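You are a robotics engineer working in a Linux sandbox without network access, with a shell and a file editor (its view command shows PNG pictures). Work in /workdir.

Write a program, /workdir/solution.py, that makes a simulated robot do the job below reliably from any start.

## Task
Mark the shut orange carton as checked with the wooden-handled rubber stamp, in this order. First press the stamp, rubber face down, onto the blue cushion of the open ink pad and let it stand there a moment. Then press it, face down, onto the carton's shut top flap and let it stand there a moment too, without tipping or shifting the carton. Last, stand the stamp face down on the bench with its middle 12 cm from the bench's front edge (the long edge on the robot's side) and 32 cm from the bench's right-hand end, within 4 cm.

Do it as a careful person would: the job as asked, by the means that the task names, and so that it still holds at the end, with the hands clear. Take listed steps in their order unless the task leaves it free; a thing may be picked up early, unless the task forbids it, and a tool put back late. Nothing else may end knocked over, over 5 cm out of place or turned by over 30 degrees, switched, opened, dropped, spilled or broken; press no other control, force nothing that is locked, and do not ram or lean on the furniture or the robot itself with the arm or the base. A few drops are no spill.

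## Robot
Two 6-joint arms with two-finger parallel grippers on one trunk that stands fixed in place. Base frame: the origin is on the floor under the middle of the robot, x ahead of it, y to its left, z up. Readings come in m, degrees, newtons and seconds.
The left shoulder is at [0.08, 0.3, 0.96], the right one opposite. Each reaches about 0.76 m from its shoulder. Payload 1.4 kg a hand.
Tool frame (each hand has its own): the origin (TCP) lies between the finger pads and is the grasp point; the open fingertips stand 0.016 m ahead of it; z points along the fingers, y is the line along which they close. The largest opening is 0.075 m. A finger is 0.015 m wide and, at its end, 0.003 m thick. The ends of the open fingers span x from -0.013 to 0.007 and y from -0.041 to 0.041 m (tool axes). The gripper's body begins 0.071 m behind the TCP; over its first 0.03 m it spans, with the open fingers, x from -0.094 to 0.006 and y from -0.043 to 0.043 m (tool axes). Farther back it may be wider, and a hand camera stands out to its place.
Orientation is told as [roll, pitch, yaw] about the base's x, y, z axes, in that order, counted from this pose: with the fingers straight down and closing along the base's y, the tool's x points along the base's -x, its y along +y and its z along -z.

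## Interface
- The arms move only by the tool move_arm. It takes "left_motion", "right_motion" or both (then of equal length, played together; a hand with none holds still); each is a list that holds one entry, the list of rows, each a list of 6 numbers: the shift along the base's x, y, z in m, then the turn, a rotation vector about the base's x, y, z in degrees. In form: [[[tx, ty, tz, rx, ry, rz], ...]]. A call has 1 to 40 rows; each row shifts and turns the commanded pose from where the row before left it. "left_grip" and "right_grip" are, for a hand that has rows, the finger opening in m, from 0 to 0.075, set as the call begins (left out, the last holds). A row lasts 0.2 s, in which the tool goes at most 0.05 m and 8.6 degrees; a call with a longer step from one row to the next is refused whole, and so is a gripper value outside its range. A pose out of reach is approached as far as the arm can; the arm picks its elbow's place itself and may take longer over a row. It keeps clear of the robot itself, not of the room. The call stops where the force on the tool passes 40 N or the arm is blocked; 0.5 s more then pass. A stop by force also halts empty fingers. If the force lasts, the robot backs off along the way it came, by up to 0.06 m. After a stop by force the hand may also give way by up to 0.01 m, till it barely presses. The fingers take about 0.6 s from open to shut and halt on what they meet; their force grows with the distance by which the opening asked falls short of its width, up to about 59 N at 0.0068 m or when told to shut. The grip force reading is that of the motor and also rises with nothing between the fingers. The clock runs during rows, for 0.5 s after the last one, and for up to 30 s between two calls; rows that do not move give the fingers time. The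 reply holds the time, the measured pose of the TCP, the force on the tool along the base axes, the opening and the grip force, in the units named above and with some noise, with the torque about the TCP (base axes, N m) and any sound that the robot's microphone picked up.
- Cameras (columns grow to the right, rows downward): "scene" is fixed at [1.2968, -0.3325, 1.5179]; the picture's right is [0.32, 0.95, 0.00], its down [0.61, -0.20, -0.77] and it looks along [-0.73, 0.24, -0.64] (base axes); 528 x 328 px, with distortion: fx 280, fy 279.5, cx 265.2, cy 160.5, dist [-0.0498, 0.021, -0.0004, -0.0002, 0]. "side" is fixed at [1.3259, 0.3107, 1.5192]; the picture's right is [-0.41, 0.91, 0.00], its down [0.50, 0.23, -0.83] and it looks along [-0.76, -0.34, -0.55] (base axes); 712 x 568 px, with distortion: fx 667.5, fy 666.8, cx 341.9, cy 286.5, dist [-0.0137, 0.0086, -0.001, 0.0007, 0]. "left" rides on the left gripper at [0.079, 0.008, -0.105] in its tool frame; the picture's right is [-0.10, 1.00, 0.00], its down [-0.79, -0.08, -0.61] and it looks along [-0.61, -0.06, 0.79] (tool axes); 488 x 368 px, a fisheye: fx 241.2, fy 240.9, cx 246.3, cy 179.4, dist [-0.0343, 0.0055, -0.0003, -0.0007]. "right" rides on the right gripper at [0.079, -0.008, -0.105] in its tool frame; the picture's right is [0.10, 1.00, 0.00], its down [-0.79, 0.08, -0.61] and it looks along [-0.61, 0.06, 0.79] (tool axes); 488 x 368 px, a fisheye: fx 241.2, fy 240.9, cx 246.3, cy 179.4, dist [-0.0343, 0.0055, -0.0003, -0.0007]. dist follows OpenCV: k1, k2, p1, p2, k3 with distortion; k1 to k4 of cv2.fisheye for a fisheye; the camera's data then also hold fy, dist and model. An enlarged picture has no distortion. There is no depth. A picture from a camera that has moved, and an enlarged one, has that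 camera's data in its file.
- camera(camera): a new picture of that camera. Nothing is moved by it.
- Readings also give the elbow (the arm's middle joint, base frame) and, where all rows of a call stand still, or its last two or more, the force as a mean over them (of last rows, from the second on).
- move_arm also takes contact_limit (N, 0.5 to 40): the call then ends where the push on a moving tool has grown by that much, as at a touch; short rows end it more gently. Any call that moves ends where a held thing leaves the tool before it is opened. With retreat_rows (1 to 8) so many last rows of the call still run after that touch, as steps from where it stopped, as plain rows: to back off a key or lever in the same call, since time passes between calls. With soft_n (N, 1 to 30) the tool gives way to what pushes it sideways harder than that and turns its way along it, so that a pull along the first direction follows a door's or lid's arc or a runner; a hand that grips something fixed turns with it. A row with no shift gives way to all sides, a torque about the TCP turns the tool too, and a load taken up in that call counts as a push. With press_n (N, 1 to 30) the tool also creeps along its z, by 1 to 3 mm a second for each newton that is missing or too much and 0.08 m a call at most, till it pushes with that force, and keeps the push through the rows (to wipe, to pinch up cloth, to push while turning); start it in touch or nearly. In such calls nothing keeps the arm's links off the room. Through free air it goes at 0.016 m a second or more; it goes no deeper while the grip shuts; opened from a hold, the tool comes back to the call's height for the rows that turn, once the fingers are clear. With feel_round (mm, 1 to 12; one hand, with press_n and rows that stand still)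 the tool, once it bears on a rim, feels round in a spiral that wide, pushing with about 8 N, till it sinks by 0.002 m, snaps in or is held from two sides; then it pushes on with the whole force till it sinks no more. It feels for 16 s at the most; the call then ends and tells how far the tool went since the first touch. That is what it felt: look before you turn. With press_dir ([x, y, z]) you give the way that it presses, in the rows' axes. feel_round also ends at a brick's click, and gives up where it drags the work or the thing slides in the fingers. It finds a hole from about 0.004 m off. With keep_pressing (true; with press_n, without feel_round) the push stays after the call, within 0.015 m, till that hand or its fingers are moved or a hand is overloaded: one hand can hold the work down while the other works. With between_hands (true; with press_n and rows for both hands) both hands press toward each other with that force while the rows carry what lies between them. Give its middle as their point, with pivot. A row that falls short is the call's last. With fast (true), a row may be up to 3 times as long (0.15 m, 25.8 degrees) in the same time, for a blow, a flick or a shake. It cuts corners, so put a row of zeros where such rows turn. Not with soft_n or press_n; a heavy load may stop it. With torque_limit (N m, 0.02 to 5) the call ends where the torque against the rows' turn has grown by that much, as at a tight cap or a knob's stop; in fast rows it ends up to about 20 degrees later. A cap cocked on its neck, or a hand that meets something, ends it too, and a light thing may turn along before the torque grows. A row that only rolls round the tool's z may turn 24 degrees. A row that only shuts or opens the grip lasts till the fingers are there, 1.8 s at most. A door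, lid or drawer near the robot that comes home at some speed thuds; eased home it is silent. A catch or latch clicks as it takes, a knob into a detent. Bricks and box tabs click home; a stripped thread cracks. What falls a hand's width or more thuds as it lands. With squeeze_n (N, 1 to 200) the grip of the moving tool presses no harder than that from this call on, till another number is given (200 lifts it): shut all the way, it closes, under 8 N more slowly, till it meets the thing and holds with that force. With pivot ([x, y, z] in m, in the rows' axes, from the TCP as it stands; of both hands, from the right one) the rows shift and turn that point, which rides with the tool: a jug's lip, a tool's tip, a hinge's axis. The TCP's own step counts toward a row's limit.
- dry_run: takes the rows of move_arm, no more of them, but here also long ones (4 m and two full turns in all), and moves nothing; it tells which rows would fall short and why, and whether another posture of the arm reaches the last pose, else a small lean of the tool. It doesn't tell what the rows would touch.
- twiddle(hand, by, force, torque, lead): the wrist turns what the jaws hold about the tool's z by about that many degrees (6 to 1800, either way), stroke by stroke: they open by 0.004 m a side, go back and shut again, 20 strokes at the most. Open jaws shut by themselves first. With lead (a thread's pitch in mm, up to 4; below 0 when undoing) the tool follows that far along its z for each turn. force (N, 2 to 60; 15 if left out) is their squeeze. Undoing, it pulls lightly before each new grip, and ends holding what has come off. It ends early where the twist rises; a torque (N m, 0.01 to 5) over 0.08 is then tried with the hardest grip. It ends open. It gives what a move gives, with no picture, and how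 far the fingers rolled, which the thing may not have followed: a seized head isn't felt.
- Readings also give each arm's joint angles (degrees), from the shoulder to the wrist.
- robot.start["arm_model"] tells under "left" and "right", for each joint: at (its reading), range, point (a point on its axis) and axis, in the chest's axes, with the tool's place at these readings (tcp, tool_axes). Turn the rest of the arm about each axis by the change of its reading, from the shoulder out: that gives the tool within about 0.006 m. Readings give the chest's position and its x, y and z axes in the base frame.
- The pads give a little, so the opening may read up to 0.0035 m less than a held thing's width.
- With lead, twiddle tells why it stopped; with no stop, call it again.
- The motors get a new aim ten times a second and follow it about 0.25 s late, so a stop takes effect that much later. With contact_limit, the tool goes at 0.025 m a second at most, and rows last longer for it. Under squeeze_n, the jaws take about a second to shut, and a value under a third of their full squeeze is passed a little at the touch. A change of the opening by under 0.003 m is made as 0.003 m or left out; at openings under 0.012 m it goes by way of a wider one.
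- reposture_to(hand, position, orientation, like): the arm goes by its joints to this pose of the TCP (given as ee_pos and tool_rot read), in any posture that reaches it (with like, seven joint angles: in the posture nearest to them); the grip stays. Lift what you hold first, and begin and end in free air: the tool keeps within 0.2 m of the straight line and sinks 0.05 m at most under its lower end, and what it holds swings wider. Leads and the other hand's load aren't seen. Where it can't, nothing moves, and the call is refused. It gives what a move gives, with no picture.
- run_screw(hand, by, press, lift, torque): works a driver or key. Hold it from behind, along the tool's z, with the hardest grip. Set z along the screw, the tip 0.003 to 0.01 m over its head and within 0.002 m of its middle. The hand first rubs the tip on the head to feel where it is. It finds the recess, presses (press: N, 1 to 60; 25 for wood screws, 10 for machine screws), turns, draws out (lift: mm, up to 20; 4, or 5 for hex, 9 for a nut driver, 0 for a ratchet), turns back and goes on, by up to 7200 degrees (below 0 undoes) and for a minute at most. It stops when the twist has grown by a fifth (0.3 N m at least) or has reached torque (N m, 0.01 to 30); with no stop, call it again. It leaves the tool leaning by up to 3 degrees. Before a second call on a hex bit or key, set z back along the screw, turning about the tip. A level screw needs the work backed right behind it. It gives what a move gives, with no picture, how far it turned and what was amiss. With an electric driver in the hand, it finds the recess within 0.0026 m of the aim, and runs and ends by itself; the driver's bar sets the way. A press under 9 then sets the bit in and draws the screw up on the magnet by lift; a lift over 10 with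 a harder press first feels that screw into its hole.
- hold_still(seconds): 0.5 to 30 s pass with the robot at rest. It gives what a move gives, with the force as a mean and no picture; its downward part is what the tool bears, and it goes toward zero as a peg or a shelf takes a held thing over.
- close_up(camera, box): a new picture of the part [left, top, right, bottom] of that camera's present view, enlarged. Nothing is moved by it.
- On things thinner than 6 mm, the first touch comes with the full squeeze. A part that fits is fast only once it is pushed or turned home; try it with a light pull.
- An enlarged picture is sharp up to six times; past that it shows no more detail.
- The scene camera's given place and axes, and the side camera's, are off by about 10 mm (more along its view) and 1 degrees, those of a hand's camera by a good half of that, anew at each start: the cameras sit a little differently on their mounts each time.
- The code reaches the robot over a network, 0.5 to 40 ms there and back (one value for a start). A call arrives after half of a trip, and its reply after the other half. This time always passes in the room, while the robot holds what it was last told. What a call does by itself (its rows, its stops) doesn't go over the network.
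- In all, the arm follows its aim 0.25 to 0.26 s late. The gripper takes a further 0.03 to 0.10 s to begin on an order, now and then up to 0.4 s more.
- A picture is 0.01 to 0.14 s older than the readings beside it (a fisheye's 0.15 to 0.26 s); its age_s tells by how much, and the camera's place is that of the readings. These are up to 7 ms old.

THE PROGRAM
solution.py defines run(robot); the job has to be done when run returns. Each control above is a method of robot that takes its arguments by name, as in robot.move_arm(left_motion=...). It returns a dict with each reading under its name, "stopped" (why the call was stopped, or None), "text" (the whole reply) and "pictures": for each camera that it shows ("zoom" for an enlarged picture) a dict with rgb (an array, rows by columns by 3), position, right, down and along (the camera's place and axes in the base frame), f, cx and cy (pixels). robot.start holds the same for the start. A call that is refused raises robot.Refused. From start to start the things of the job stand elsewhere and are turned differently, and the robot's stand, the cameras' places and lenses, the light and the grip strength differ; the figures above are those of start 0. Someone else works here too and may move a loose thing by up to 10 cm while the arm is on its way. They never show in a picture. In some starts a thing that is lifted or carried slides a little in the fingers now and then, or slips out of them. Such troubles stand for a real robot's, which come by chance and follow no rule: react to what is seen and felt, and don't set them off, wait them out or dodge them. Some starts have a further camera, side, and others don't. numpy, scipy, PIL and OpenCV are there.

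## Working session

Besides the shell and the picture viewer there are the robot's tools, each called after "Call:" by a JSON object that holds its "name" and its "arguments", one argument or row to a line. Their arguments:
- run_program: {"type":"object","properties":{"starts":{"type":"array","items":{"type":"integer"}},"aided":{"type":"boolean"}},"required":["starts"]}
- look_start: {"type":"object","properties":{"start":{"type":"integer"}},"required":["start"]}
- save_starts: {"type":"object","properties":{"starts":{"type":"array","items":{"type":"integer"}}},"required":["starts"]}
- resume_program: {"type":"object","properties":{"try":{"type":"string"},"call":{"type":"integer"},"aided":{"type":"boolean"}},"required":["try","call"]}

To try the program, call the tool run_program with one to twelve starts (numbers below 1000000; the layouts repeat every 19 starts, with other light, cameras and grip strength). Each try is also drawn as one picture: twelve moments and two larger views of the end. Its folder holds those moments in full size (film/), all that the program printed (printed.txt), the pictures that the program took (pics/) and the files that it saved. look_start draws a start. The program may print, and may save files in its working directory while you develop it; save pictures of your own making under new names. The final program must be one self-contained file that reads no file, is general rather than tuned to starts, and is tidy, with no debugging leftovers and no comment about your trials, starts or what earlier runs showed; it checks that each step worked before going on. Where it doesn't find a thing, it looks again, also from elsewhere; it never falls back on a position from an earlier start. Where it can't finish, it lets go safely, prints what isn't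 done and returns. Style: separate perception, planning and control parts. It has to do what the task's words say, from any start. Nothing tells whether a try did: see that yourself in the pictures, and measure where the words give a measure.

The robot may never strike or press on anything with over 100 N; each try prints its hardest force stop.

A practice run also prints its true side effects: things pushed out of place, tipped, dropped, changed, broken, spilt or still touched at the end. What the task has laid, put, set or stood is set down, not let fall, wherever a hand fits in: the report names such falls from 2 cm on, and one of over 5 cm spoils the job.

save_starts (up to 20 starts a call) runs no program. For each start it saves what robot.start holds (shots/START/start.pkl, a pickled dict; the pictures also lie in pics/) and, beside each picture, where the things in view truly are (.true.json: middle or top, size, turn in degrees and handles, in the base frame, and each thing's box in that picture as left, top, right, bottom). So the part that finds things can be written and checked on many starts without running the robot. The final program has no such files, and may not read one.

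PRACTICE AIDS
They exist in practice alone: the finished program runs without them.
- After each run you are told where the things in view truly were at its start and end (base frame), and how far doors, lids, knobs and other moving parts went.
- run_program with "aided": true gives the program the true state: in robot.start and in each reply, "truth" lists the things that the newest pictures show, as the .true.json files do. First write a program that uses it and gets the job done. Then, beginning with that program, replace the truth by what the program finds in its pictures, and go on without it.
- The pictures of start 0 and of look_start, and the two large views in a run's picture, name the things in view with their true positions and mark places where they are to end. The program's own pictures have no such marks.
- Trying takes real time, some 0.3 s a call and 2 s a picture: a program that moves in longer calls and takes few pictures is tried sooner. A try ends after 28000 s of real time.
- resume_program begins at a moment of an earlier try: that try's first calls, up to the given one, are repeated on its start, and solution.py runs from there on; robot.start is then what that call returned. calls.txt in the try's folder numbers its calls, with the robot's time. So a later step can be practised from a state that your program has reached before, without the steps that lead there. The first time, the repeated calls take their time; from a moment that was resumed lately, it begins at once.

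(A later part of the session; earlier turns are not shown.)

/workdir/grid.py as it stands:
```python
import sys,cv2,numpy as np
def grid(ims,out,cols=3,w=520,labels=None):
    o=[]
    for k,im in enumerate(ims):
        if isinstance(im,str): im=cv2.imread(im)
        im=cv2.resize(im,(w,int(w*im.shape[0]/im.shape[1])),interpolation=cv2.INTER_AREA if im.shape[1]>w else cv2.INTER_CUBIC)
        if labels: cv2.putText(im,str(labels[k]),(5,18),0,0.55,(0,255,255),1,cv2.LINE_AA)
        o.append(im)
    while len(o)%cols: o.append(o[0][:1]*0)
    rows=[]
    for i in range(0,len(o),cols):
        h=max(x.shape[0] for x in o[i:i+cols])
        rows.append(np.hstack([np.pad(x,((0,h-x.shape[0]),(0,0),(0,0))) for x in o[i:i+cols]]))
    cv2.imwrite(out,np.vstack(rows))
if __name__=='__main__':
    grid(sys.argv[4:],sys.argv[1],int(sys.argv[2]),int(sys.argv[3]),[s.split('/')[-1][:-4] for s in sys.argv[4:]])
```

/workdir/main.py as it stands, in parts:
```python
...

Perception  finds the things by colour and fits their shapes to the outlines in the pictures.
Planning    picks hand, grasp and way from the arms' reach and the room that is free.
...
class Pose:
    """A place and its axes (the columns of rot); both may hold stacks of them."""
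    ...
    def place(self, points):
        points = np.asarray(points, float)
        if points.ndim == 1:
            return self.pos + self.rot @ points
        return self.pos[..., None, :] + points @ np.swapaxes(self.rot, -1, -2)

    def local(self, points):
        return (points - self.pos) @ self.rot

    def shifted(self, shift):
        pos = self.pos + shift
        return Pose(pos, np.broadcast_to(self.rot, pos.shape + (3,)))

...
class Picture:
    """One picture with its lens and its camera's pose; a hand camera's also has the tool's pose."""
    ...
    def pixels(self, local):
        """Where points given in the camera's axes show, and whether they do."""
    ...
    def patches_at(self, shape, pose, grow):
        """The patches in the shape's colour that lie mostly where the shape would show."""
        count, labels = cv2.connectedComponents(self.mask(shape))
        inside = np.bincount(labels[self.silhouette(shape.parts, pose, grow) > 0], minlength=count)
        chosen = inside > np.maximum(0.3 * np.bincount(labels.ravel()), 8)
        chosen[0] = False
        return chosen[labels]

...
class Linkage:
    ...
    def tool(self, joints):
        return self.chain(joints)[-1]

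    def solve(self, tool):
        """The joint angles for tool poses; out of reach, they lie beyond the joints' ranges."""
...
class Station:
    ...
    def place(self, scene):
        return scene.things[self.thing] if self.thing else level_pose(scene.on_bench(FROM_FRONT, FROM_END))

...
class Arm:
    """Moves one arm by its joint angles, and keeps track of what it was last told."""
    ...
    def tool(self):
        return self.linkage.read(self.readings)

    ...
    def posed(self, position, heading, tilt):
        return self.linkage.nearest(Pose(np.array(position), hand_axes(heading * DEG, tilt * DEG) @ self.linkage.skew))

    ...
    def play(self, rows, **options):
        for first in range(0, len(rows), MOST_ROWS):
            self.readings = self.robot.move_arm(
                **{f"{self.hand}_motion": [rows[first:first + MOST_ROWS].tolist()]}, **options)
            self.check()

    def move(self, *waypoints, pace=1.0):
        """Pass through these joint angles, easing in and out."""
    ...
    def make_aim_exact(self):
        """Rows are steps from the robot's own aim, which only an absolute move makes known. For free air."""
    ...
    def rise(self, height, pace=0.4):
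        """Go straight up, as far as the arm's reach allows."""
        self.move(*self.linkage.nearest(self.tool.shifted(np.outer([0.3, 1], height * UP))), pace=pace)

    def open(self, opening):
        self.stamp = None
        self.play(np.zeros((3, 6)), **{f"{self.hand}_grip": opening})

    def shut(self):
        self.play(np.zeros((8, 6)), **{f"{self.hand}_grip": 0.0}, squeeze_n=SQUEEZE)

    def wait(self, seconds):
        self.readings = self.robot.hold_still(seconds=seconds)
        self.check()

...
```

```bash
cd /workdir && cat runs/008_start0/printed.txt | head -40; cat > ov.py <<'E'
"""overlay of tracks: ov.py run [from to]"""
import sys,pickle,numpy as np,cv2, main as m
from grid import grid
def load(run): return pickle.load(open(f'{run}/log.pkl','rb'))
def pic_of(D,k):
    data=list(D['log'][k['n']-1][2]['pictures'].values())[0]; P=m.Picture(data,m.Pose(*k['cam']),'left',m.Pose(*k['tool']))
    P.hidden=np.unpackbits(k['hidden'])[:P.hidden.size].reshape(P.hidden.shape); return P
SH={s.name:s for s in m.SHAPES}
if __name__=='__main__':
    D=load(sys.argv[1]); ims={}
    lo,hi=(int(sys.argv[2]),int(sys.argv[3])) if len(sys.argv)>2 else (0,999)
    for k in D['marks']:
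        if not lo<=k['n']<=hi: continue
        P=pic_of(D,k); sh=SH[k['shape']]
        im=ims.setdefault(k['n'],cv2.resize(P.rgb[:,:,::-1],None,fx=2,fy=2,interpolation=cv2.INTER_CUBIC))
        pose=m.Pose(*(k['seen'] or k['guess']))
        for part in sh.parts:
            loc=P.pose.local(pose.place(part)); ring=loc[cv2.convexHull((loc[:,:2]/loc[:,2:]).astype(np.float32),returnPoints=False)[:,0]]
            ring=np.linspace(ring,np.roll(ring,-1,0),6,axis=1).reshape(-1,3)
            cv2.polylines(im,[np.rint(2*P.pixels(ring)[0]+.5).astype(np.int32)],True,(0,255,0) if k['seen'] else (0,0,255),1)
        p=P.patches_at(sh,pose,3).astype(np.uint8); e=cv2.resize(p,None,fx=2,fy=2,interpolation=0); e=(e-cv2.erode(e,np.ones((3,3),np.uint8)))>0; im[e]=(255,0,255)
    L=list(ims.items())[:12]
    grid([v[:480,170:810] for _,v in L],'v/a.png',3,560,[str(n) for n,_ in L])
E
python ov.py runs/008_start0
```

```text
[  3   5.5] mount [-2.8 -4.5  2.7]
[  8  15.8] mount [ 2.5 -7.  -2. ]
[ 22  36.8] survey h 0.7606 corner [ 266.  -268.2] 0.0 {'stamp': (array([397.7, 194.6]), 32, 0), 'ink pad': (array([604.,  29.]), 106, 0), 'carton': (array([ 452. , -109.2]), 91, 0)} [array([ 0.6, -0.4,  1. ]), array([-0.7, -0.5,  0. ])]
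[ 22  36.8] grasp ('left tilt 50 q [ 32.  15. 136.   1. 133.  53.]', 2.8)
[ 24  43.3]   track stamp d [-0.5  2.1 -3. ] rot [1.  0.3 0.7] lean 1.0 sc 0.98 | vs truth [ 1.4  0.  -2.4] yaw 0 truetilt 0
[ 26  45.1]   track stamp d [-0.1  0.7  0.9] rot [ 1.1 -0.2  0.8] lean 1.2 sc 0.95 | vs truth [ 1.2 -0.5 -1.6] yaw 1 truetilt 0
[ 29  48.7]   track stamp d [ 0.3  2.  -1.5] rot [ 0.8 -0.  -1.2] lean 0.8 sc 0.89 | vs truth [ 1.5  0.5 -3. ] yaw -0 truetilt 0
[ 30  52.5]   shut 0.0298 34.8 knob in tool [-2.7  3.6  4.2]
[ 32  54.0]   track stamp d [ 0.2  5.5 -1.8] rot [5.7 0.8 1. ] lean 6.0 sc 0.85 | vs truth [ 4.6  1.7 -4.4] yaw 1 truetilt 5
[ 32  54.0] placing ('ink the s', array([60.4,  2.9, 77.5]), 'left tilt 48 q [ 18.  69.  36.  45.  51. -41.]', 2.9)
[ 34  61.8]   track stamp d [0.1 0.7 0.4] rot [ 0.3 -0.2  0.2] lean 0.8 sc 0.88 | vs truth [ 0.5 -1.4 -3.8] yaw 1 truetilt 3
[ 34  61.8]   track ink pad d [-1.  10.5  7.9] rot [-0.4  0.9 -0.5] lean 1.0 sc 1.0 | vs truth [-3.   9.5  8.5] yaw -0 truetilt None
[ 38  65.6]   track stamp d [-0.  -1.5 -0.2] rot [-1.2  0.2 -0.6] lean 1.5 sc 0.89 | vs truth [-0.1 -6.  -2.2] yaw -0 truetilt 2
[ 38  65.6]   track ink pad d [-1.5 -0.4 -0.3] rot [-0.5 -0.1  0.2] lean 0.5 sc 1.0 | vs truth [-4.5  9.1  8.1] yaw -0 truetilt None
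[ 42  71.8]   bears False from [601.5  38.8 789.4] lean 0.2 moved [ -9.3   4.4 -10. ] [-1.8, 0.1, 1.1]
[ 44  75.0]   bears False from [600.8  41.7 780. ] lean 0.4 moved [-3.2  1.4 -7.9] [0.7, -0.3, 1.9]
[ 49  80.9]   bears True from [600.3  37.3 772. ] lean 0.5 moved [-0.4 -0.3 -1.9] [-0.8, 0.8, 4.5]
[ 51  85.2]   wait F [-4.45, 1.79, 9.03] tcp [598.4  46.5 832.6] w 0.0298
[ 54  91.7]   wait F [1.05, -0.02, 0.36] tcp [599.5  46.5 836.1] w 0.0517
[ 55  91.7]   track stamp d [ 3.3 -1.8  0.7] rot [ 1.7 -1.  -0.9] lean 2.0 sc 0.73 | vs truth [ 0.8 -7.6 -2.7] yaw -1 truetilt 0
[ 55  91.7] grasp ('left tilt 48 q [ 18.  69.  38.  45.  51. -41.]', 1.7)
[ 58  97.5]   shut 0.0297 35.3 knob in tool [-4.5  0.7  2.5]
[ 60  99.0]   track stamp d [2.3 0.  2.6] rot [ 1.3 -3.   1.1] lean 2.7 sc 0.67 | vs truth [ 0.6 -8.4 -2.4] yaw 1 truetilt 3
[ 60  99.0] placing ('stamp the', array([ 45.2, -10.9,  95.1]), 'left tilt 48 q [ 50.  35.  61.  41. 112.  34.]', 1.8)
[ 62 105.8]   track stamp d [ 4.1 -2.7 -1.7] rot [-2.6 -1.6  0.5] lean 1.3 sc 0.56 | vs truth [11.6 -0.2 -2.3] yaw 1 truetilt 1
[ 62 105.8]   track carton d [1.7 0.6 2.8] rot [-0.5  0.5 -1.1] lean 0.7 sc 1.0 | vs truth [2.9 0.5 3.4] yaw -0 truetilt 0
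[ 64 108.0]   track stamp d [-3.6  2.1  1.4] rot [ 1.8  2.  -1.7] lean 3.2 sc 0.63 | vs truth [ 7.8 -0.8 -1.7] yaw -1 truetilt 2
[ 64 108.0]   track carton d [-1.8 -0.3  1.9] rot [-0.5  0.5 -0.6] lean 0.7 sc 1.0 | vs truth [1.2 0.2 5.3] yaw -1 truetilt 0
[ 68 114.0]   bears False from [ 449.6 -107.2  958.7] lean 0.5 moved [-4.1  3.6 -7.6] [1.8, -2.3, 3.5]
[ 75 122.8]   bears True from [ 451.2 -108.6  951.8] lean 0.2 moved [ 0.3 -0.4 -1.8] [2.5, -3.2, 6.4]
[ 77 126.8]   wait F [-0.38, 1.48, 5.71] tcp [ 445.2 -106.2 1010.7] w 0.0297
[ 80 133.1]   wait F [0.07, -0.04, -0.23] tcp [ 446.2 -105.3 1013. ] w 0.0517
[ 81 133.1]   track stamp d [ 0.3 -0.  -0.2] rot [0.7 0.3 0.8] lean 0.8 sc 0.7 | vs truth [ 9.9 -0.3 -1.5] yaw 0 truetilt 0
[ 81 133.1] grasp ('left tilt 48 q [ 51.  36.  59.  41. 113.  33.]', 0.4)
[ 84 138.5]   shut 0.0291 34.9 knob in tool [-5.5  0.   2.5]
[ 86 140.0]   track stamp d [ 8.8 -4.2 -3.3] rot [-2.1 -2.9  1.2] lean 3.5 sc 0.73 | vs truth [16.8 -2.2 -6. ] yaw 2 truetilt 0
[ 86 140.0] placing ('stand the', array([38.6,  5.2, 76.1]), 'left tilt 45 q [ 30.  18. 131.  -9.  70. -13.]', 0.4)
[ 89 147.3]   track stamp d [-4.5  7.   4.9] rot [ 1.8  0.8 -1.1] lean 2.0 sc 0.57 | vs truth [ 5.3 -7.5 -5.3] yaw 1 truetilt 4
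[ 91 150.6]   bears False from [384.2  50.5 772.4] lean 0.4 moved [-12.3   8.1 -10.5] [-1.1, -0.2, 1.2]
[ 94 155.5]   bears False from [387.9  51.9 763.1] lean 0.4 moved [-7.5  6.2 -7.1] [-5.4, 1.7, 2.7]
```

View /workdir/runs/008_start0/film.png

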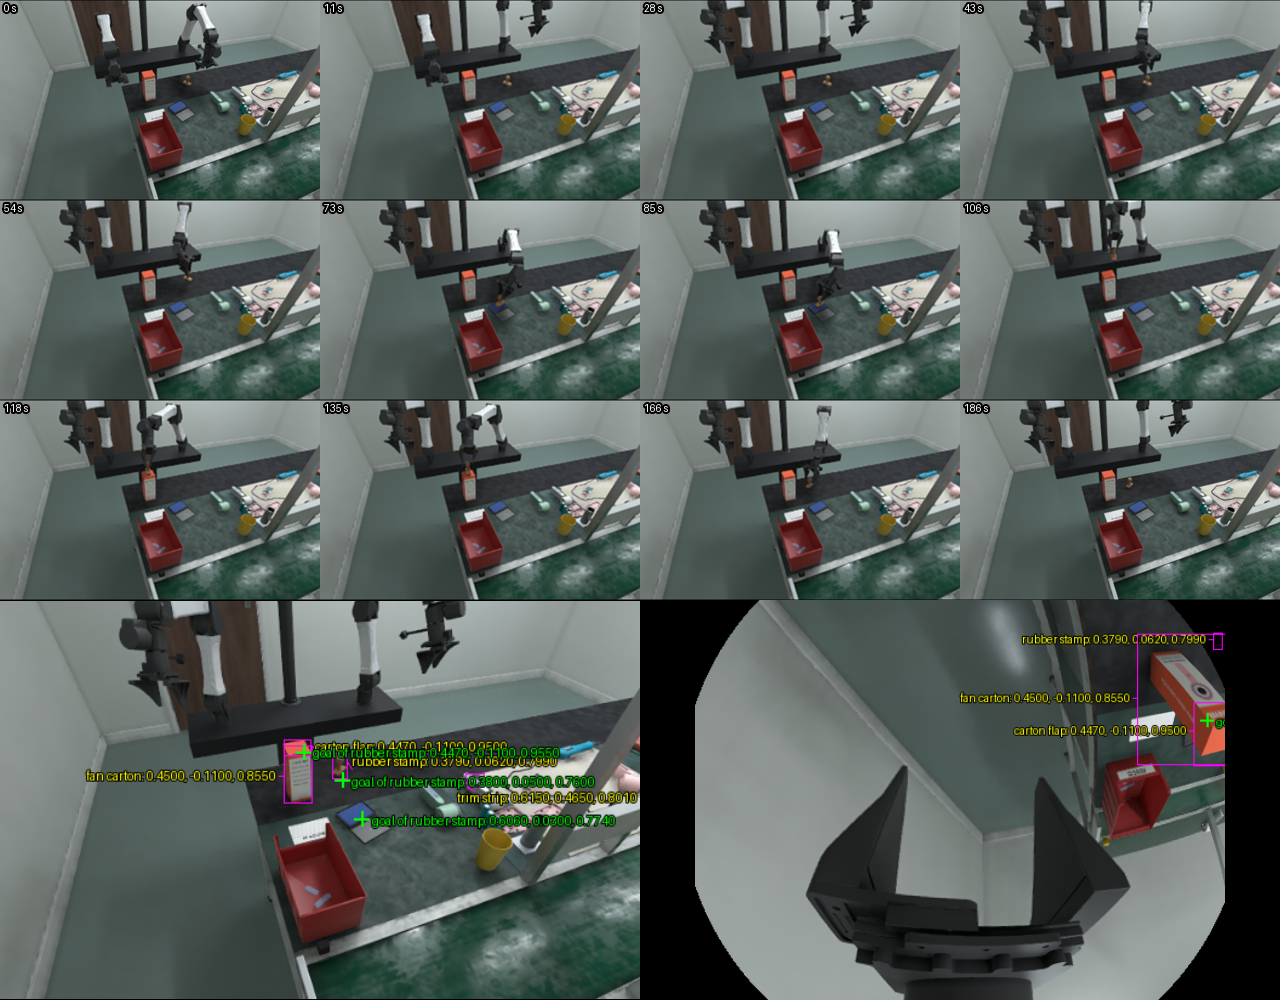

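View /workdir/v/a.png

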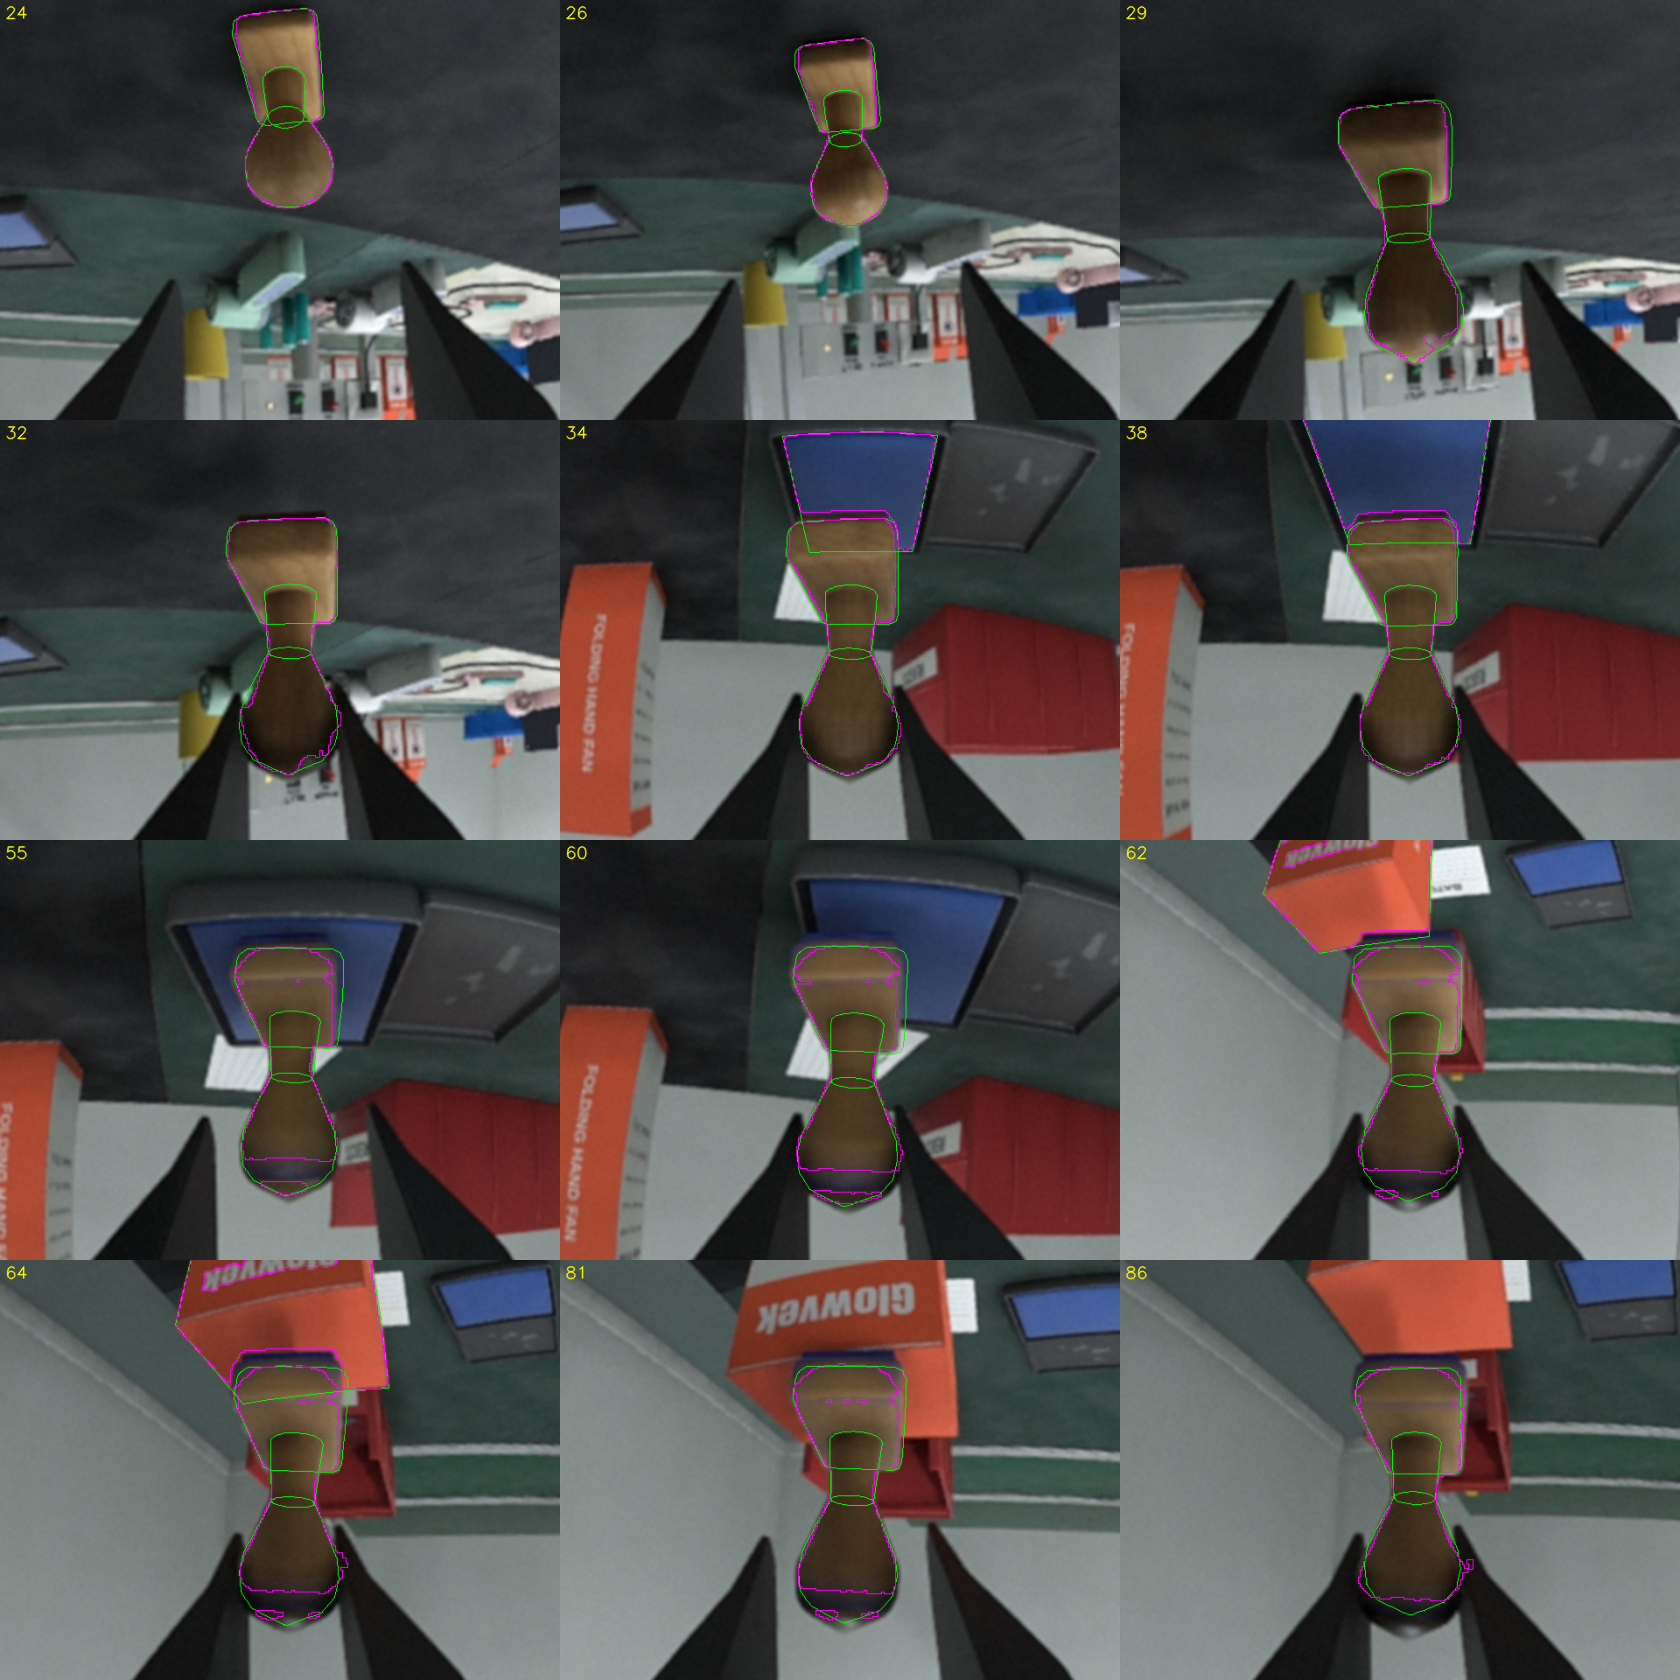

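```bash
cd /workdir && cat > calls.py <<'E'
import sys,pickle,numpy as np, main as m
np.set_printoptions(precision=1,suppress=True,linewidth=190)
D=pickle.load(open(f'{sys.argv[1]}/log.pkl','rb')); lo,hi=int(sys.argv[2]),int(sys.argv[3])
for n,(name,k,r) in enumerate(D['log'],1):
    if lo<=n<=hi:
        h='right' if 'right_motion' in k or k.get('hand')=='right' or (len(sys.argv)>4) else 'left'
        if h+'_ee_pos' not in r: print(n,name,k); continue
        rows=np.array(k.get(h+'_motion',[[[0]*6]])[0]); s=rows.sum(0)
        print(n,name,len(rows),1000*s[:3],s[3:],k.get(h+'_grip',''),'->',r['time_s'],1000*np.array(r[h+'_ee_pos']),r[h+'_tool_rot'],r[h+'_joint angles'],r[h+'_force'],r[h+'_gripper_width'],r['stopped'] or '')
E
python calls.py runs/008_start0 23 60; ls runs/008_start0/pics | tail -24; python - <<'E'
import pickle,cv2,numpy as np
from grid import grid
D=pickle.load(open('/workdir/runs/008_start0/log.pkl','rb'))
P=[(n,list(r['pictures'].values())[0]['rgb']) for n,(name,k,r) in enumerate(D['log'],1) if r.get('pictures')]
grid([p[:,:,::-1] for n,p in P[-6:]],'/workdir/v/a.png',3,640,[str(n) for n,p in P[-6:]])
E
```

```text
23 move_arm 14 [ 122.8 -248.3 -196.9] [ 10.1 -16.9   0. ]  -> 43.3 [393.1 190.7 874.9] [-0.8, -39.6, 31.3] [28.2, 7.9, 0.0, 124.9, 23.6, 122.8, 52.2] [0.0, 0.4, 1.7] 0.075 
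24 camera {'camera': 'left'}
25 move_arm 6 [-30.  -16.2   2.5] [ 4.8 -9.3  0.2]  -> 45.1 [363.6 174.4 873.5] [-0.9, -49.3, 31.7] [38.5, 4.7, 0.0, 132.7, 20.0, 135.0, 60.2] [2.6, -2.9, -0.6] 0.075 
26 camera {'camera': 'left'}
27 move_arm 9 [ 26.2  19.1 -59.5] [ 0.5  1.5 -0.3]  -> 47.5 [388.6 194.2 818.8] [0.4, -49.6, 30.9] [32.7, 15.4, 0.0, 136.9, 0.6, 133.3, 52.9] [-1.6, -0.1, 1.1] 0.075 
28 move_arm 3 [ 6.1 -3.5  3.8] [-0.7 -0.7 -0.1]  -> 48.7 [391.8 192.4 819.9] [-0.4, -49.5, 31.2] [32.4, 15.5, 0.0, 136.4, 0.3, 132.7, 52.4] [-1.9, -0.2, 0.3] 0.075 
29 camera {'camera': 'left'}
30 move_arm 8 [0. 0. 0.] [0. 0. 0.] 0.0 -> 52.5 [394.9 190.6 820.6] [-1.3, -49.5, 31.6] [32.2, 15.6, 0.0, 136.1, -0.4, 132.3, 52.0] [-1.4, 1.7, 0.1] 0.0298 
31 move_arm 5 [-0.1 -0.6 45.8] [-0.1 -0.3 -0.1]  -> 54.0 [390.3 193.6 858.6] [0.4, -48.9, 30.3] [32.2, 8.5, 0.0, 133.1, 10.9, 132.2, 51.9] [0.3, -0.3, -3.0] 0.0298 
32 camera {'camera': 'left'}
33 move_arm 33 [ 196.9 -115.8   24.2] [-25.3  14.  -99.4]  -> 61.8 [590.6  74.2 892. ] [-7.8, -46.6, -66.0] [14.7, 59.1, 0.0, 42.9, 51.1, 49.8, -44.6] [-1.7, -0.1, 0.2] 0.0298 
34 camera {'camera': 'left'}
35 move_arm 5 [  7.8 -31.  -20.1] [-0.8  1.1 -1.1]  -> 63.4 [597.6  47.  873.3] [-9.4, -46.8, -65.9] [17.0, 67.9, 0.0, 30.3, 54.5, 49.5, -42.8] [-6.9, 2.0, -1.6] 0.0298 
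36 move_arm 2 [ 0.5  3.3 -7.9] [ 0.3  0.5 -0.1]  -> 64.3 [599.4  49.1 865.1] [-9.9, -46.4, -65.6] [16.7, 70.3, 0.0, 27.2, 55.9, 49.4, -43.2] [5.3, -1.7, 0.5] 0.0298 
37 move_arm 4 [ 6.2 -5.4 24.4] [-1.1 -3.1  0.1]  -> 65.6 [603.8  44.8 876.7] [-7.9, -47.7, -67.0] [17.0, 69.4, 0.0, 27.1, 54.8, 49.4, -42.7] [0.6, 0.5, -2.7] 0.0298 
38 camera {'camera': 'left'}
39 move_arm 8 [ -5.5   3.4 -32.3] [2.5 1.2 1.2]  -> 67.8 [598.6  47.3 845. ] [-8.6, -45.9, -65.6] [17.2, 67.3, 0.0, 37.6, 47.5, 51.0, -42.1] [6.7, -1.1, -0.5] 0.0298 
40 move_arm 3 [ 1.6 -0.9  6.1] [ 0.1 -0.9 -0.4]  -> 68.9 [599.   47.3 848.5] [-8.0, -45.5, -66.2] [17.3, 67.4, 0.0, 36.5, 48.7, 51.4, -42.4] [-0.5, 0.3, -2.6] 0.0298 
41 move_arm 2 [-0.9 -2.   1. ] [-0.8  0.2  0. ]  -> 69.8 [600.3  45.9 854.5] [-7.4, -46.3, -66.4] [17.4, 66.6, 0.0, 37.1, 47.8, 51.3, -42.0] [-4.0, 1.0, -1.9] 0.0298 
42 move_arm 7 [ -8.3   5.9 -21.4] [2.1 3.  0.5]  -> 71.8 [593.3  49.  844.6] [-9.3, -44.4, -64.9] [17.4, 66.8, 0.0, 38.2, 48.8, 51.8, -42.1] [-1.8, 0.1, 1.1] 0.0298 
43 move_arm 5 [ 9.1 -1.5  3.1] [-1.6 -2.2 -0.5]  -> 73.3 [599.9  48.3 845.1] [-7.5, -45.8, -66.3] [17.2, 66.8, 0.0, 38.5, 46.7, 51.5, -42.3] [-5.9, 0.7, 0.2] 0.0298 
44 move_arm 6 [ -9.5   6.9 -17.5] [2.2 2.8 0.6]  -> 75.0 [597.6  49.5 837.2] [-8.4, -45.3, -65.8] [17.2, 67.2, 0.0, 39.4, 46.4, 51.4, -42.5] [0.7, -0.3, 1.9] 0.0298 
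45 move_arm 4 [ 4.4 -8.8  2.8] [-2.  -1.4 -0.5]  -> 76.3 [599.6  44.9 837. ] [-8.2, -46.5, -66.1] [17.3, 67.2, 0.0, 40.0, 44.6, 50.7, -42.0] [2.5, -0.2, 2.0] 0.0298 
46 move_arm 4 [ -5.8   3.5 -10.6] [1.1 1.7 0.3]  -> 77.6 [599.4  44.7 836.4] [-8.3, -46.6, -66.0] [17.3, 67.2, 0.0, 40.1, 44.4, 50.6, -41.9] [0.5, 0.7, 2.6] 0.0298 
47 move_arm 3 [-2.6  1.9 -5.6] [0.6 0.8 0.1]  -> 78.7 [599.4  44.3 835.9] [-8.4, -46.7, -66.0] [17.4, 67.1, 0.0, 40.4, 44.1, 50.5, -41.9] [0.4, 0.3, 4.3] 0.0298 
48 move_arm 3 [-2.6  1.9 -5.5] [0.6 0.8 0.1]  -> 79.8 [599.2  44.4 835.3] [-8.2, -46.8, -66.1] [17.3, 66.8, 0.0, 41.3, 43.4, 50.4, -41.9] [-6.3, 2.4, 2.3] 0.0298 
49 move_arm 3 [-2.7  1.9 -5.5] [0.6 0.8 0.1]  -> 80.9 [599.4  44.7 835.1] [-8.5, -46.5, -65.9] [17.3, 67.4, 0.0, 39.9, 44.5, 50.5, -42.0] [-0.8, 0.8, 4.5] 0.0298 
50 move_arm 6 [-14.8  10.4 -27.2] [3.3 4.  0.6]  -> 82.7 [598.3  46.6 832.4] [-8.9, -45.8, -65.5] [17.3, 67.9, 0.0, 39.3, 45.4, 50.9, -42.1] [-8.5, 2.4, 9.4] 0.0298 
51 hold_still 1 [0 0 0] [0 0 0]  -> 85.2 [598.4  46.5 832.6] [-8.8, -45.8, -65.5] [17.3, 67.9, 0.0, 39.3, 45.4, 50.9, -42.1] [-3.8, 1.4, 8.6] 0.0298 
52 move_arm 9 [ 28.6 -17.   56.4] [-6.  -8.  -1.1]  -> 87.5 [599.   46.  835.6] [-8.9, -46.4, -65.6] [17.2, 67.8, 0.0, 39.1, 45.4, 50.4, -42.1] [-4.4, 1.6, 0.4] 0.0298 
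53 move_arm 3 [0. 0. 0.] [0. 0. 0.] 0.052 -> 89.2 [599.5  46.5 836.1] [-8.9, -46.4, -65.6] [17.1, 67.7, 0.0, 39.2, 45.3, 50.3, -42.1] [1.0, -0.1, -0.2] 0.0517 
54 hold_still 1 [0 0 0] [0 0 0]  -> 91.7 [599.5  46.5 836.1] [-8.9, -46.4, -65.6] [17.1, 67.7, 0.0, 39.2, 45.3, 50.3, -42.1] [1.1, 0.5, -0.1] 0.0517 
55 camera {'camera': 'left'}
56 move_arm 3 [ 4.1 -7.8  1.1] [-0.3 -0.8  0.1]  -> 93.5 [601.7  41.6 837.1] [-8.1, -46.4, -65.8] [17.7, 68.3, 0.0, 37.6, 45.4, 51.1, -41.4] [-3.8, 2.0, 1.4] 0.0517 
57 move_arm 3 [-4.2 -2.2 -2.9] [-0.5  0.8 -1. ]  -> 94.6 [600.4  39.5 835.5] [-8.3, -46.5, -66.1] [17.9, 68.4, 0.0, 38.1, 45.0, 50.9, -41.4] [-0.1, 0.4, 2.2] 0.0517 
58 move_arm 8 [0. 0. 0.] [0. 0. 0.] 0.0 -> 97.5 [599.1  39.1 832.8] [-8.9, -46.3, -65.8] [17.9, 69.0, 0.0, 37.2, 45.7, 50.7, -41.5] [-4.5, 1.9, 0.3] 0.0297 
59 move_arm 5 [-8.6  5.2 29.9] [1.2 2.9 0.4]  -> 99.0 [587.8  43.6 855.3] [-12.8, -43.6, -63.0] [17.8, 70.6, 0.0, 28.0, 57.2, 50.7, -41.5] [-3.2, 1.5, -1.2] 0.0297 
60 camera {'camera': 'left'}
079_left.json
079_left.png
081_left.json
081_left.png
101_left.json
101_left.png
107_left.json
107_left.png
111_left.json
111_left.png
126_left.json
126_left.png
130_left.json
130_left.png
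132_left.json
132_left.png
136_right.json
136_right.png
138_right.json
138_right.png
140_zoom.json
140_zoom.png
141_zoom.json
141_zoom.png
```

View /workdir/v/a.png

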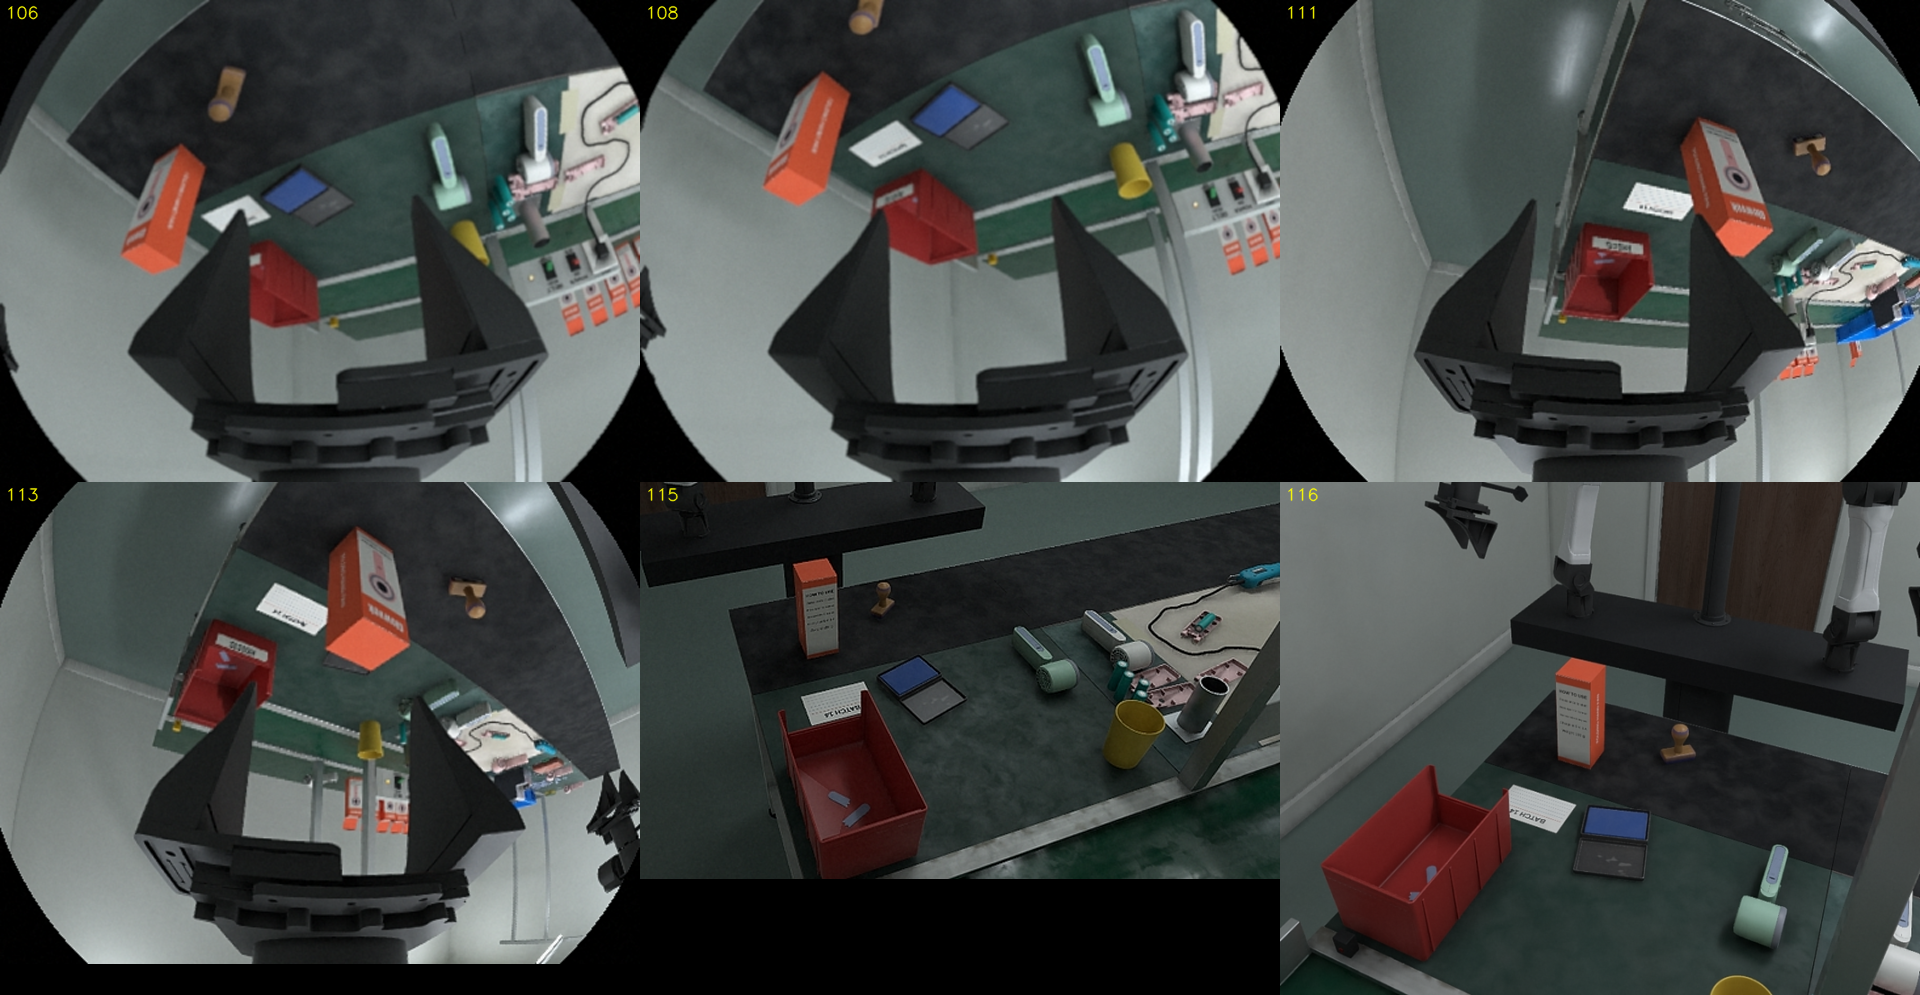

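```bash
cd /workdir && cat > solution.py <<'E'
import sys; sys.path.insert(0,'/workdir')
import main as m, numpy as np
np.set_printoptions(precision=2,suppress=True,linewidth=170)
def run(robot):
    a=m.Arm(robot,'left'); a.rise(0.12)
    def rep(tag): print(f'{tag:8s}',a.readings['time_s'],'lag',(a.aim-a.joints)/m.DEG,'mm',1000*(a.linkage.tool(a.aim).pos-a.tool.pos))
    for pose in (((.42,.2,.93),20,50),((.64,.15,.9),-20,55)):
        a.move(a.posed(*pose)); a.aim_is_exact=False; rep('arrive'); a.make_aim_exact(); rep('exact')
        for step in ([0,0,-.03],[0,.004,0],[0,-.008,0],[0,0,.012],[.008,0,0]):
            a.move(a.linkage.solve(a.linkage.tool(a.aim).shifted(step)),pace=.3); print(step); rep('moved')
            a.play(np.zeros((1,6))); rep('still1'); a.wait(1.5); rep('hold'); a.play(np.zeros((6,6))); rep('still6')
            a.shut(); rep('shut'); a.open(.075); rep('open')
E
```

```text
(no output)
```

Call:
{"name": "run_program", "arguments": {
  "starts": [0],
  "aided": true
}}

```text
start 0: the program ran to its end; ended at 125 s after 65 calls; force stops 0; side effects: none; picture: runs/009_start0/film.png
truly, at the start (base frame, m): rubber stamp middle [0.396, 0.196, 0.799], turned 32.0 degrees; ink pad top [0.606, 0.03, 0.774], turned -74.0 degrees; carton flap middle [0.447, -0.11, 0.95], turned to -0.0 degrees (shut 0.0, open 150.0); packing bench top [0.61, 0.05, 0.76], turned -90.0 degrees; fan carton middle [0.45, -0.11, 0.855], turned -90.0 degrees; trim strip middle [0.615, 0.29, 0.801], turned 0.0 degrees; finished hand fan middle [0.626, 0.29, 0.783], turned 0.0 degrees; trim strip middle [0.615, 0.465, 0.801], turned 0.0 degrees; finished hand fan middle [0.626, 0.465, 0.783], turned 0.0 degrees; batch card middle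 [0.62, -0.12, 0.76], turned -90.0 degrees; fan head middle [0.714, 0.29, 0.788], turned to 0.0 degrees (shut 0.0, open 80.0); ink pad middle [0.641, 0.04, 0.768], turned -74.0 degrees; fan head middle [0.714, 0.465, 0.788], turned to 0.0 degrees (shut 0.0, open 80.0); battery cell middle [0.755, 0.395, 0.792], turned -90.0 degrees; battery cell middle [0.782, 0.388, 0.792], turned -90.0 degrees; handle shell middle [0.765, 0.475, 0.766], turned -86.0 degrees
truly, at the end (base frame, m): rubber stamp middle [0.396, 0.196, 0.799], turned 32.0 degrees; ink pad top [0.606, 0.03, 0.774], turned -74.0 degrees; carton flap middle [0.447, -0.11, 0.95], turned to -0.0 degrees (shut 0.0, open 150.0); packing bench top [0.61, 0.05, 0.76], turned -90.0 degrees; ink pad middle [0.641, 0.04, 0.768], turned -74.0 degrees; trim strip middle [0.615, 0.29, 0.801], turned 0.0 degrees; finished hand fan middle [0.626, 0.29, 0.783], turned 0.0 degrees; fan head middle [0.714, 0.29, 0.788], turned to 0.0 degrees (shut 0.0, open 80.0); fan carton middle [0.45, -0.11, 0.855], turned -90.0 degrees; battery cell middle [0.755, 0.395, 0.792], turned -90.0 degrees; battery cell middle [0.782, 0.388, 0.792], turned -90.0 degrees; batch card middle [0.62, -0.12, 0.76], turned -90.0 degrees; screw cup middle [0.895, 0.3, 0.81], turned -90.0 degrees; battery cell middle [0.83, 0.375, 0.792], turned -90.0 degrees; battery cell middle [0.808, 0.4, 0.792], turned -90.0 degrees; trim strip middle [0.615, 0.465, 0.801], turned 0.0 degrees
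truly, parts that move: carton flap turns from 0 (shut) to 150 (open) degrees: -0 at the start, -0 to -0 on the way, -0 at the end; fan head turns from 0 (shut) to 80 (open) degrees: 0 at the start, 0 to 0 on the way, 0 at the end; fan head turns from 0 (shut) to 80 (open) degrees: 0 at the start, 0 to 0 on the way, 0 at the end; fan head turns from 0 (shut) to 80 (open) degrees: 0 at the start, 0 to 0 on the way, 0 at the end
 [-0.42  1.05 -1.29 -0.01 -0.87 -0.51] mm [ 5.2  1.1 -1.3]
exact    67.4 lag [-0.28  0.64 -0.62  0.02 -0.57 -0.34] mm [ 2.4  1.  -2. ]
[0, 0, -0.03]
moved    68.9 lag [-0.25  0.71  0.5  -0.67 -0.52 -0.36] mm [-1.1  1.7 -8.6]
still1   69.6 lag [-0.25  0.73  0.46 -0.66 -0.52 -0.36] mm [-1.   1.7 -8.6]
hold     71.6 lag [-0.23  0.69  0.56 -0.82 -0.51 -0.34] mm [-1.   1.5 -8.4]
still6   73.3 lag [-0.24  0.69  0.51 -0.77 -0.51 -0.35] mm [-0.9  1.5 -8.2]
shut     77.8 lag [-0.2   0.5   0.53 -0.71 -0.24 -0.14] mm [-0.8  1.7 -6.6]
open     79.3 lag [-0.19  0.5   0.51 -0.69 -0.23 -0.14] mm [-0.8  1.6 -6.5]
[0, 0.004, 0]
moved    80.2 lag [-0.32  0.34  0.73 -0.73 -0.58 -0.39] mm [-1.4  2.3 -6.3]
still1   81.0 lag [-0.31  0.35  0.72 -0.73 -0.58 -0.38] mm [-1.4  2.2 -6.3]
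hold     83.0 lag [-0.3   0.35  0.66 -0.67 -0.57 -0.38] mm [-1.3  2.1 -6.1]
still6   84.7 lag [-0.29  0.34  0.64 -0.64 -0.56 -0.37] mm [-1.3  2.  -5.9]
shut     89.0 lag [-0.27  0.33 -0.08  0.17 -0.37 -0.25] mm [-0.2  2.  -3.3]
open     90.5 lag [-0.27  0.33 -0.08  0.17 -0.37 -0.25] mm [-0.2  2.  -3.3]
[0, -0.008, 0]
moved    91.4 lag [ 0.31  0.74 -0.73  0.27  0.15  0.21] mm [ 0.8 -3.2 -3.3]
still1   92.1 lag [ 0.3   0.73 -0.67  0.24  0.15  0.2 ] mm [ 0.7 -3.1 -3.4]
hold     94.1 lag [ 0.28  0.73 -0.65  0.21  0.13  0.19] mm [ 0.7 -2.9 -3.5]
still6   95.8 lag [ 0.27  0.7  -0.61  0.2   0.12  0.18] mm [ 0.6 -2.8 -3.5]
shut     100.3 lag [ 0.13  0.69 -0.31  0.21  0.19  0.19] mm [-0.4 -0.9 -5.5]
open     101.8 lag [ 0.12  0.68 -0.31  0.22  0.18  0.18] mm [-0.4 -0.8 -5.4]
[0, 0, 0.012]
moved    103.0 lag [ 0.17 -0.43 -0.92  0.74  0.18  0.21] mm [ 2.4 -2.   8.6]
still1   103.7 lag [ 0.17 -0.42 -0.91  0.72  0.18  0.21] mm [ 2.4 -2.   8.5]
hold     105.7 lag [ 0.16 -0.43 -0.85  0.67  0.17  0.2 ] mm [ 2.3 -1.9  8.3]
still6   107.4 lag [ 0.16 -0.43 -0.8   0.62  0.17  0.21] mm [ 2.2 -1.9  8.1]
shut     111.7 lag [ 0.11 -0.4  -0.27 -0.05  0.13  0.19] mm [ 1.7 -1.4  6. ]
open     113.2 lag [ 0.12 -0.39 -0.25  0.33  0.16  0.16] mm [ 0.5 -1.1  4.7]
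[0.008, 0, 0]
moved    114.1 lag [ 0.05  1.06 -1.06  1.    0.06  0.1 ] mm [ 0.4 -0.6 -6.4]
still1   114.8 lag [ 0.04  0.91 -1.01  1.01 -0.04  0.05] mm [ 0.3 -0.7 -5.2]
hold     116.8 lag [ 0.05  0.9  -0.97  0.98 -0.04  0.05] mm [ 0.2 -0.7 -5.3]
still6   118.5 lag [ 0.05  0.88 -0.93  0.96 -0.04  0.05] mm [ 0.1 -0.7 -5.3]
shut     123.0 lag [ 0.02  0.69 -0.5   0.31  0.01  0.08] mm [ 0.4 -0.3 -4.5]
open     124.6 lag [ 0.02  0.67 -0.46  0.29  0.01  0.08] mm [ 0.3 -0.3 -4.5]
```

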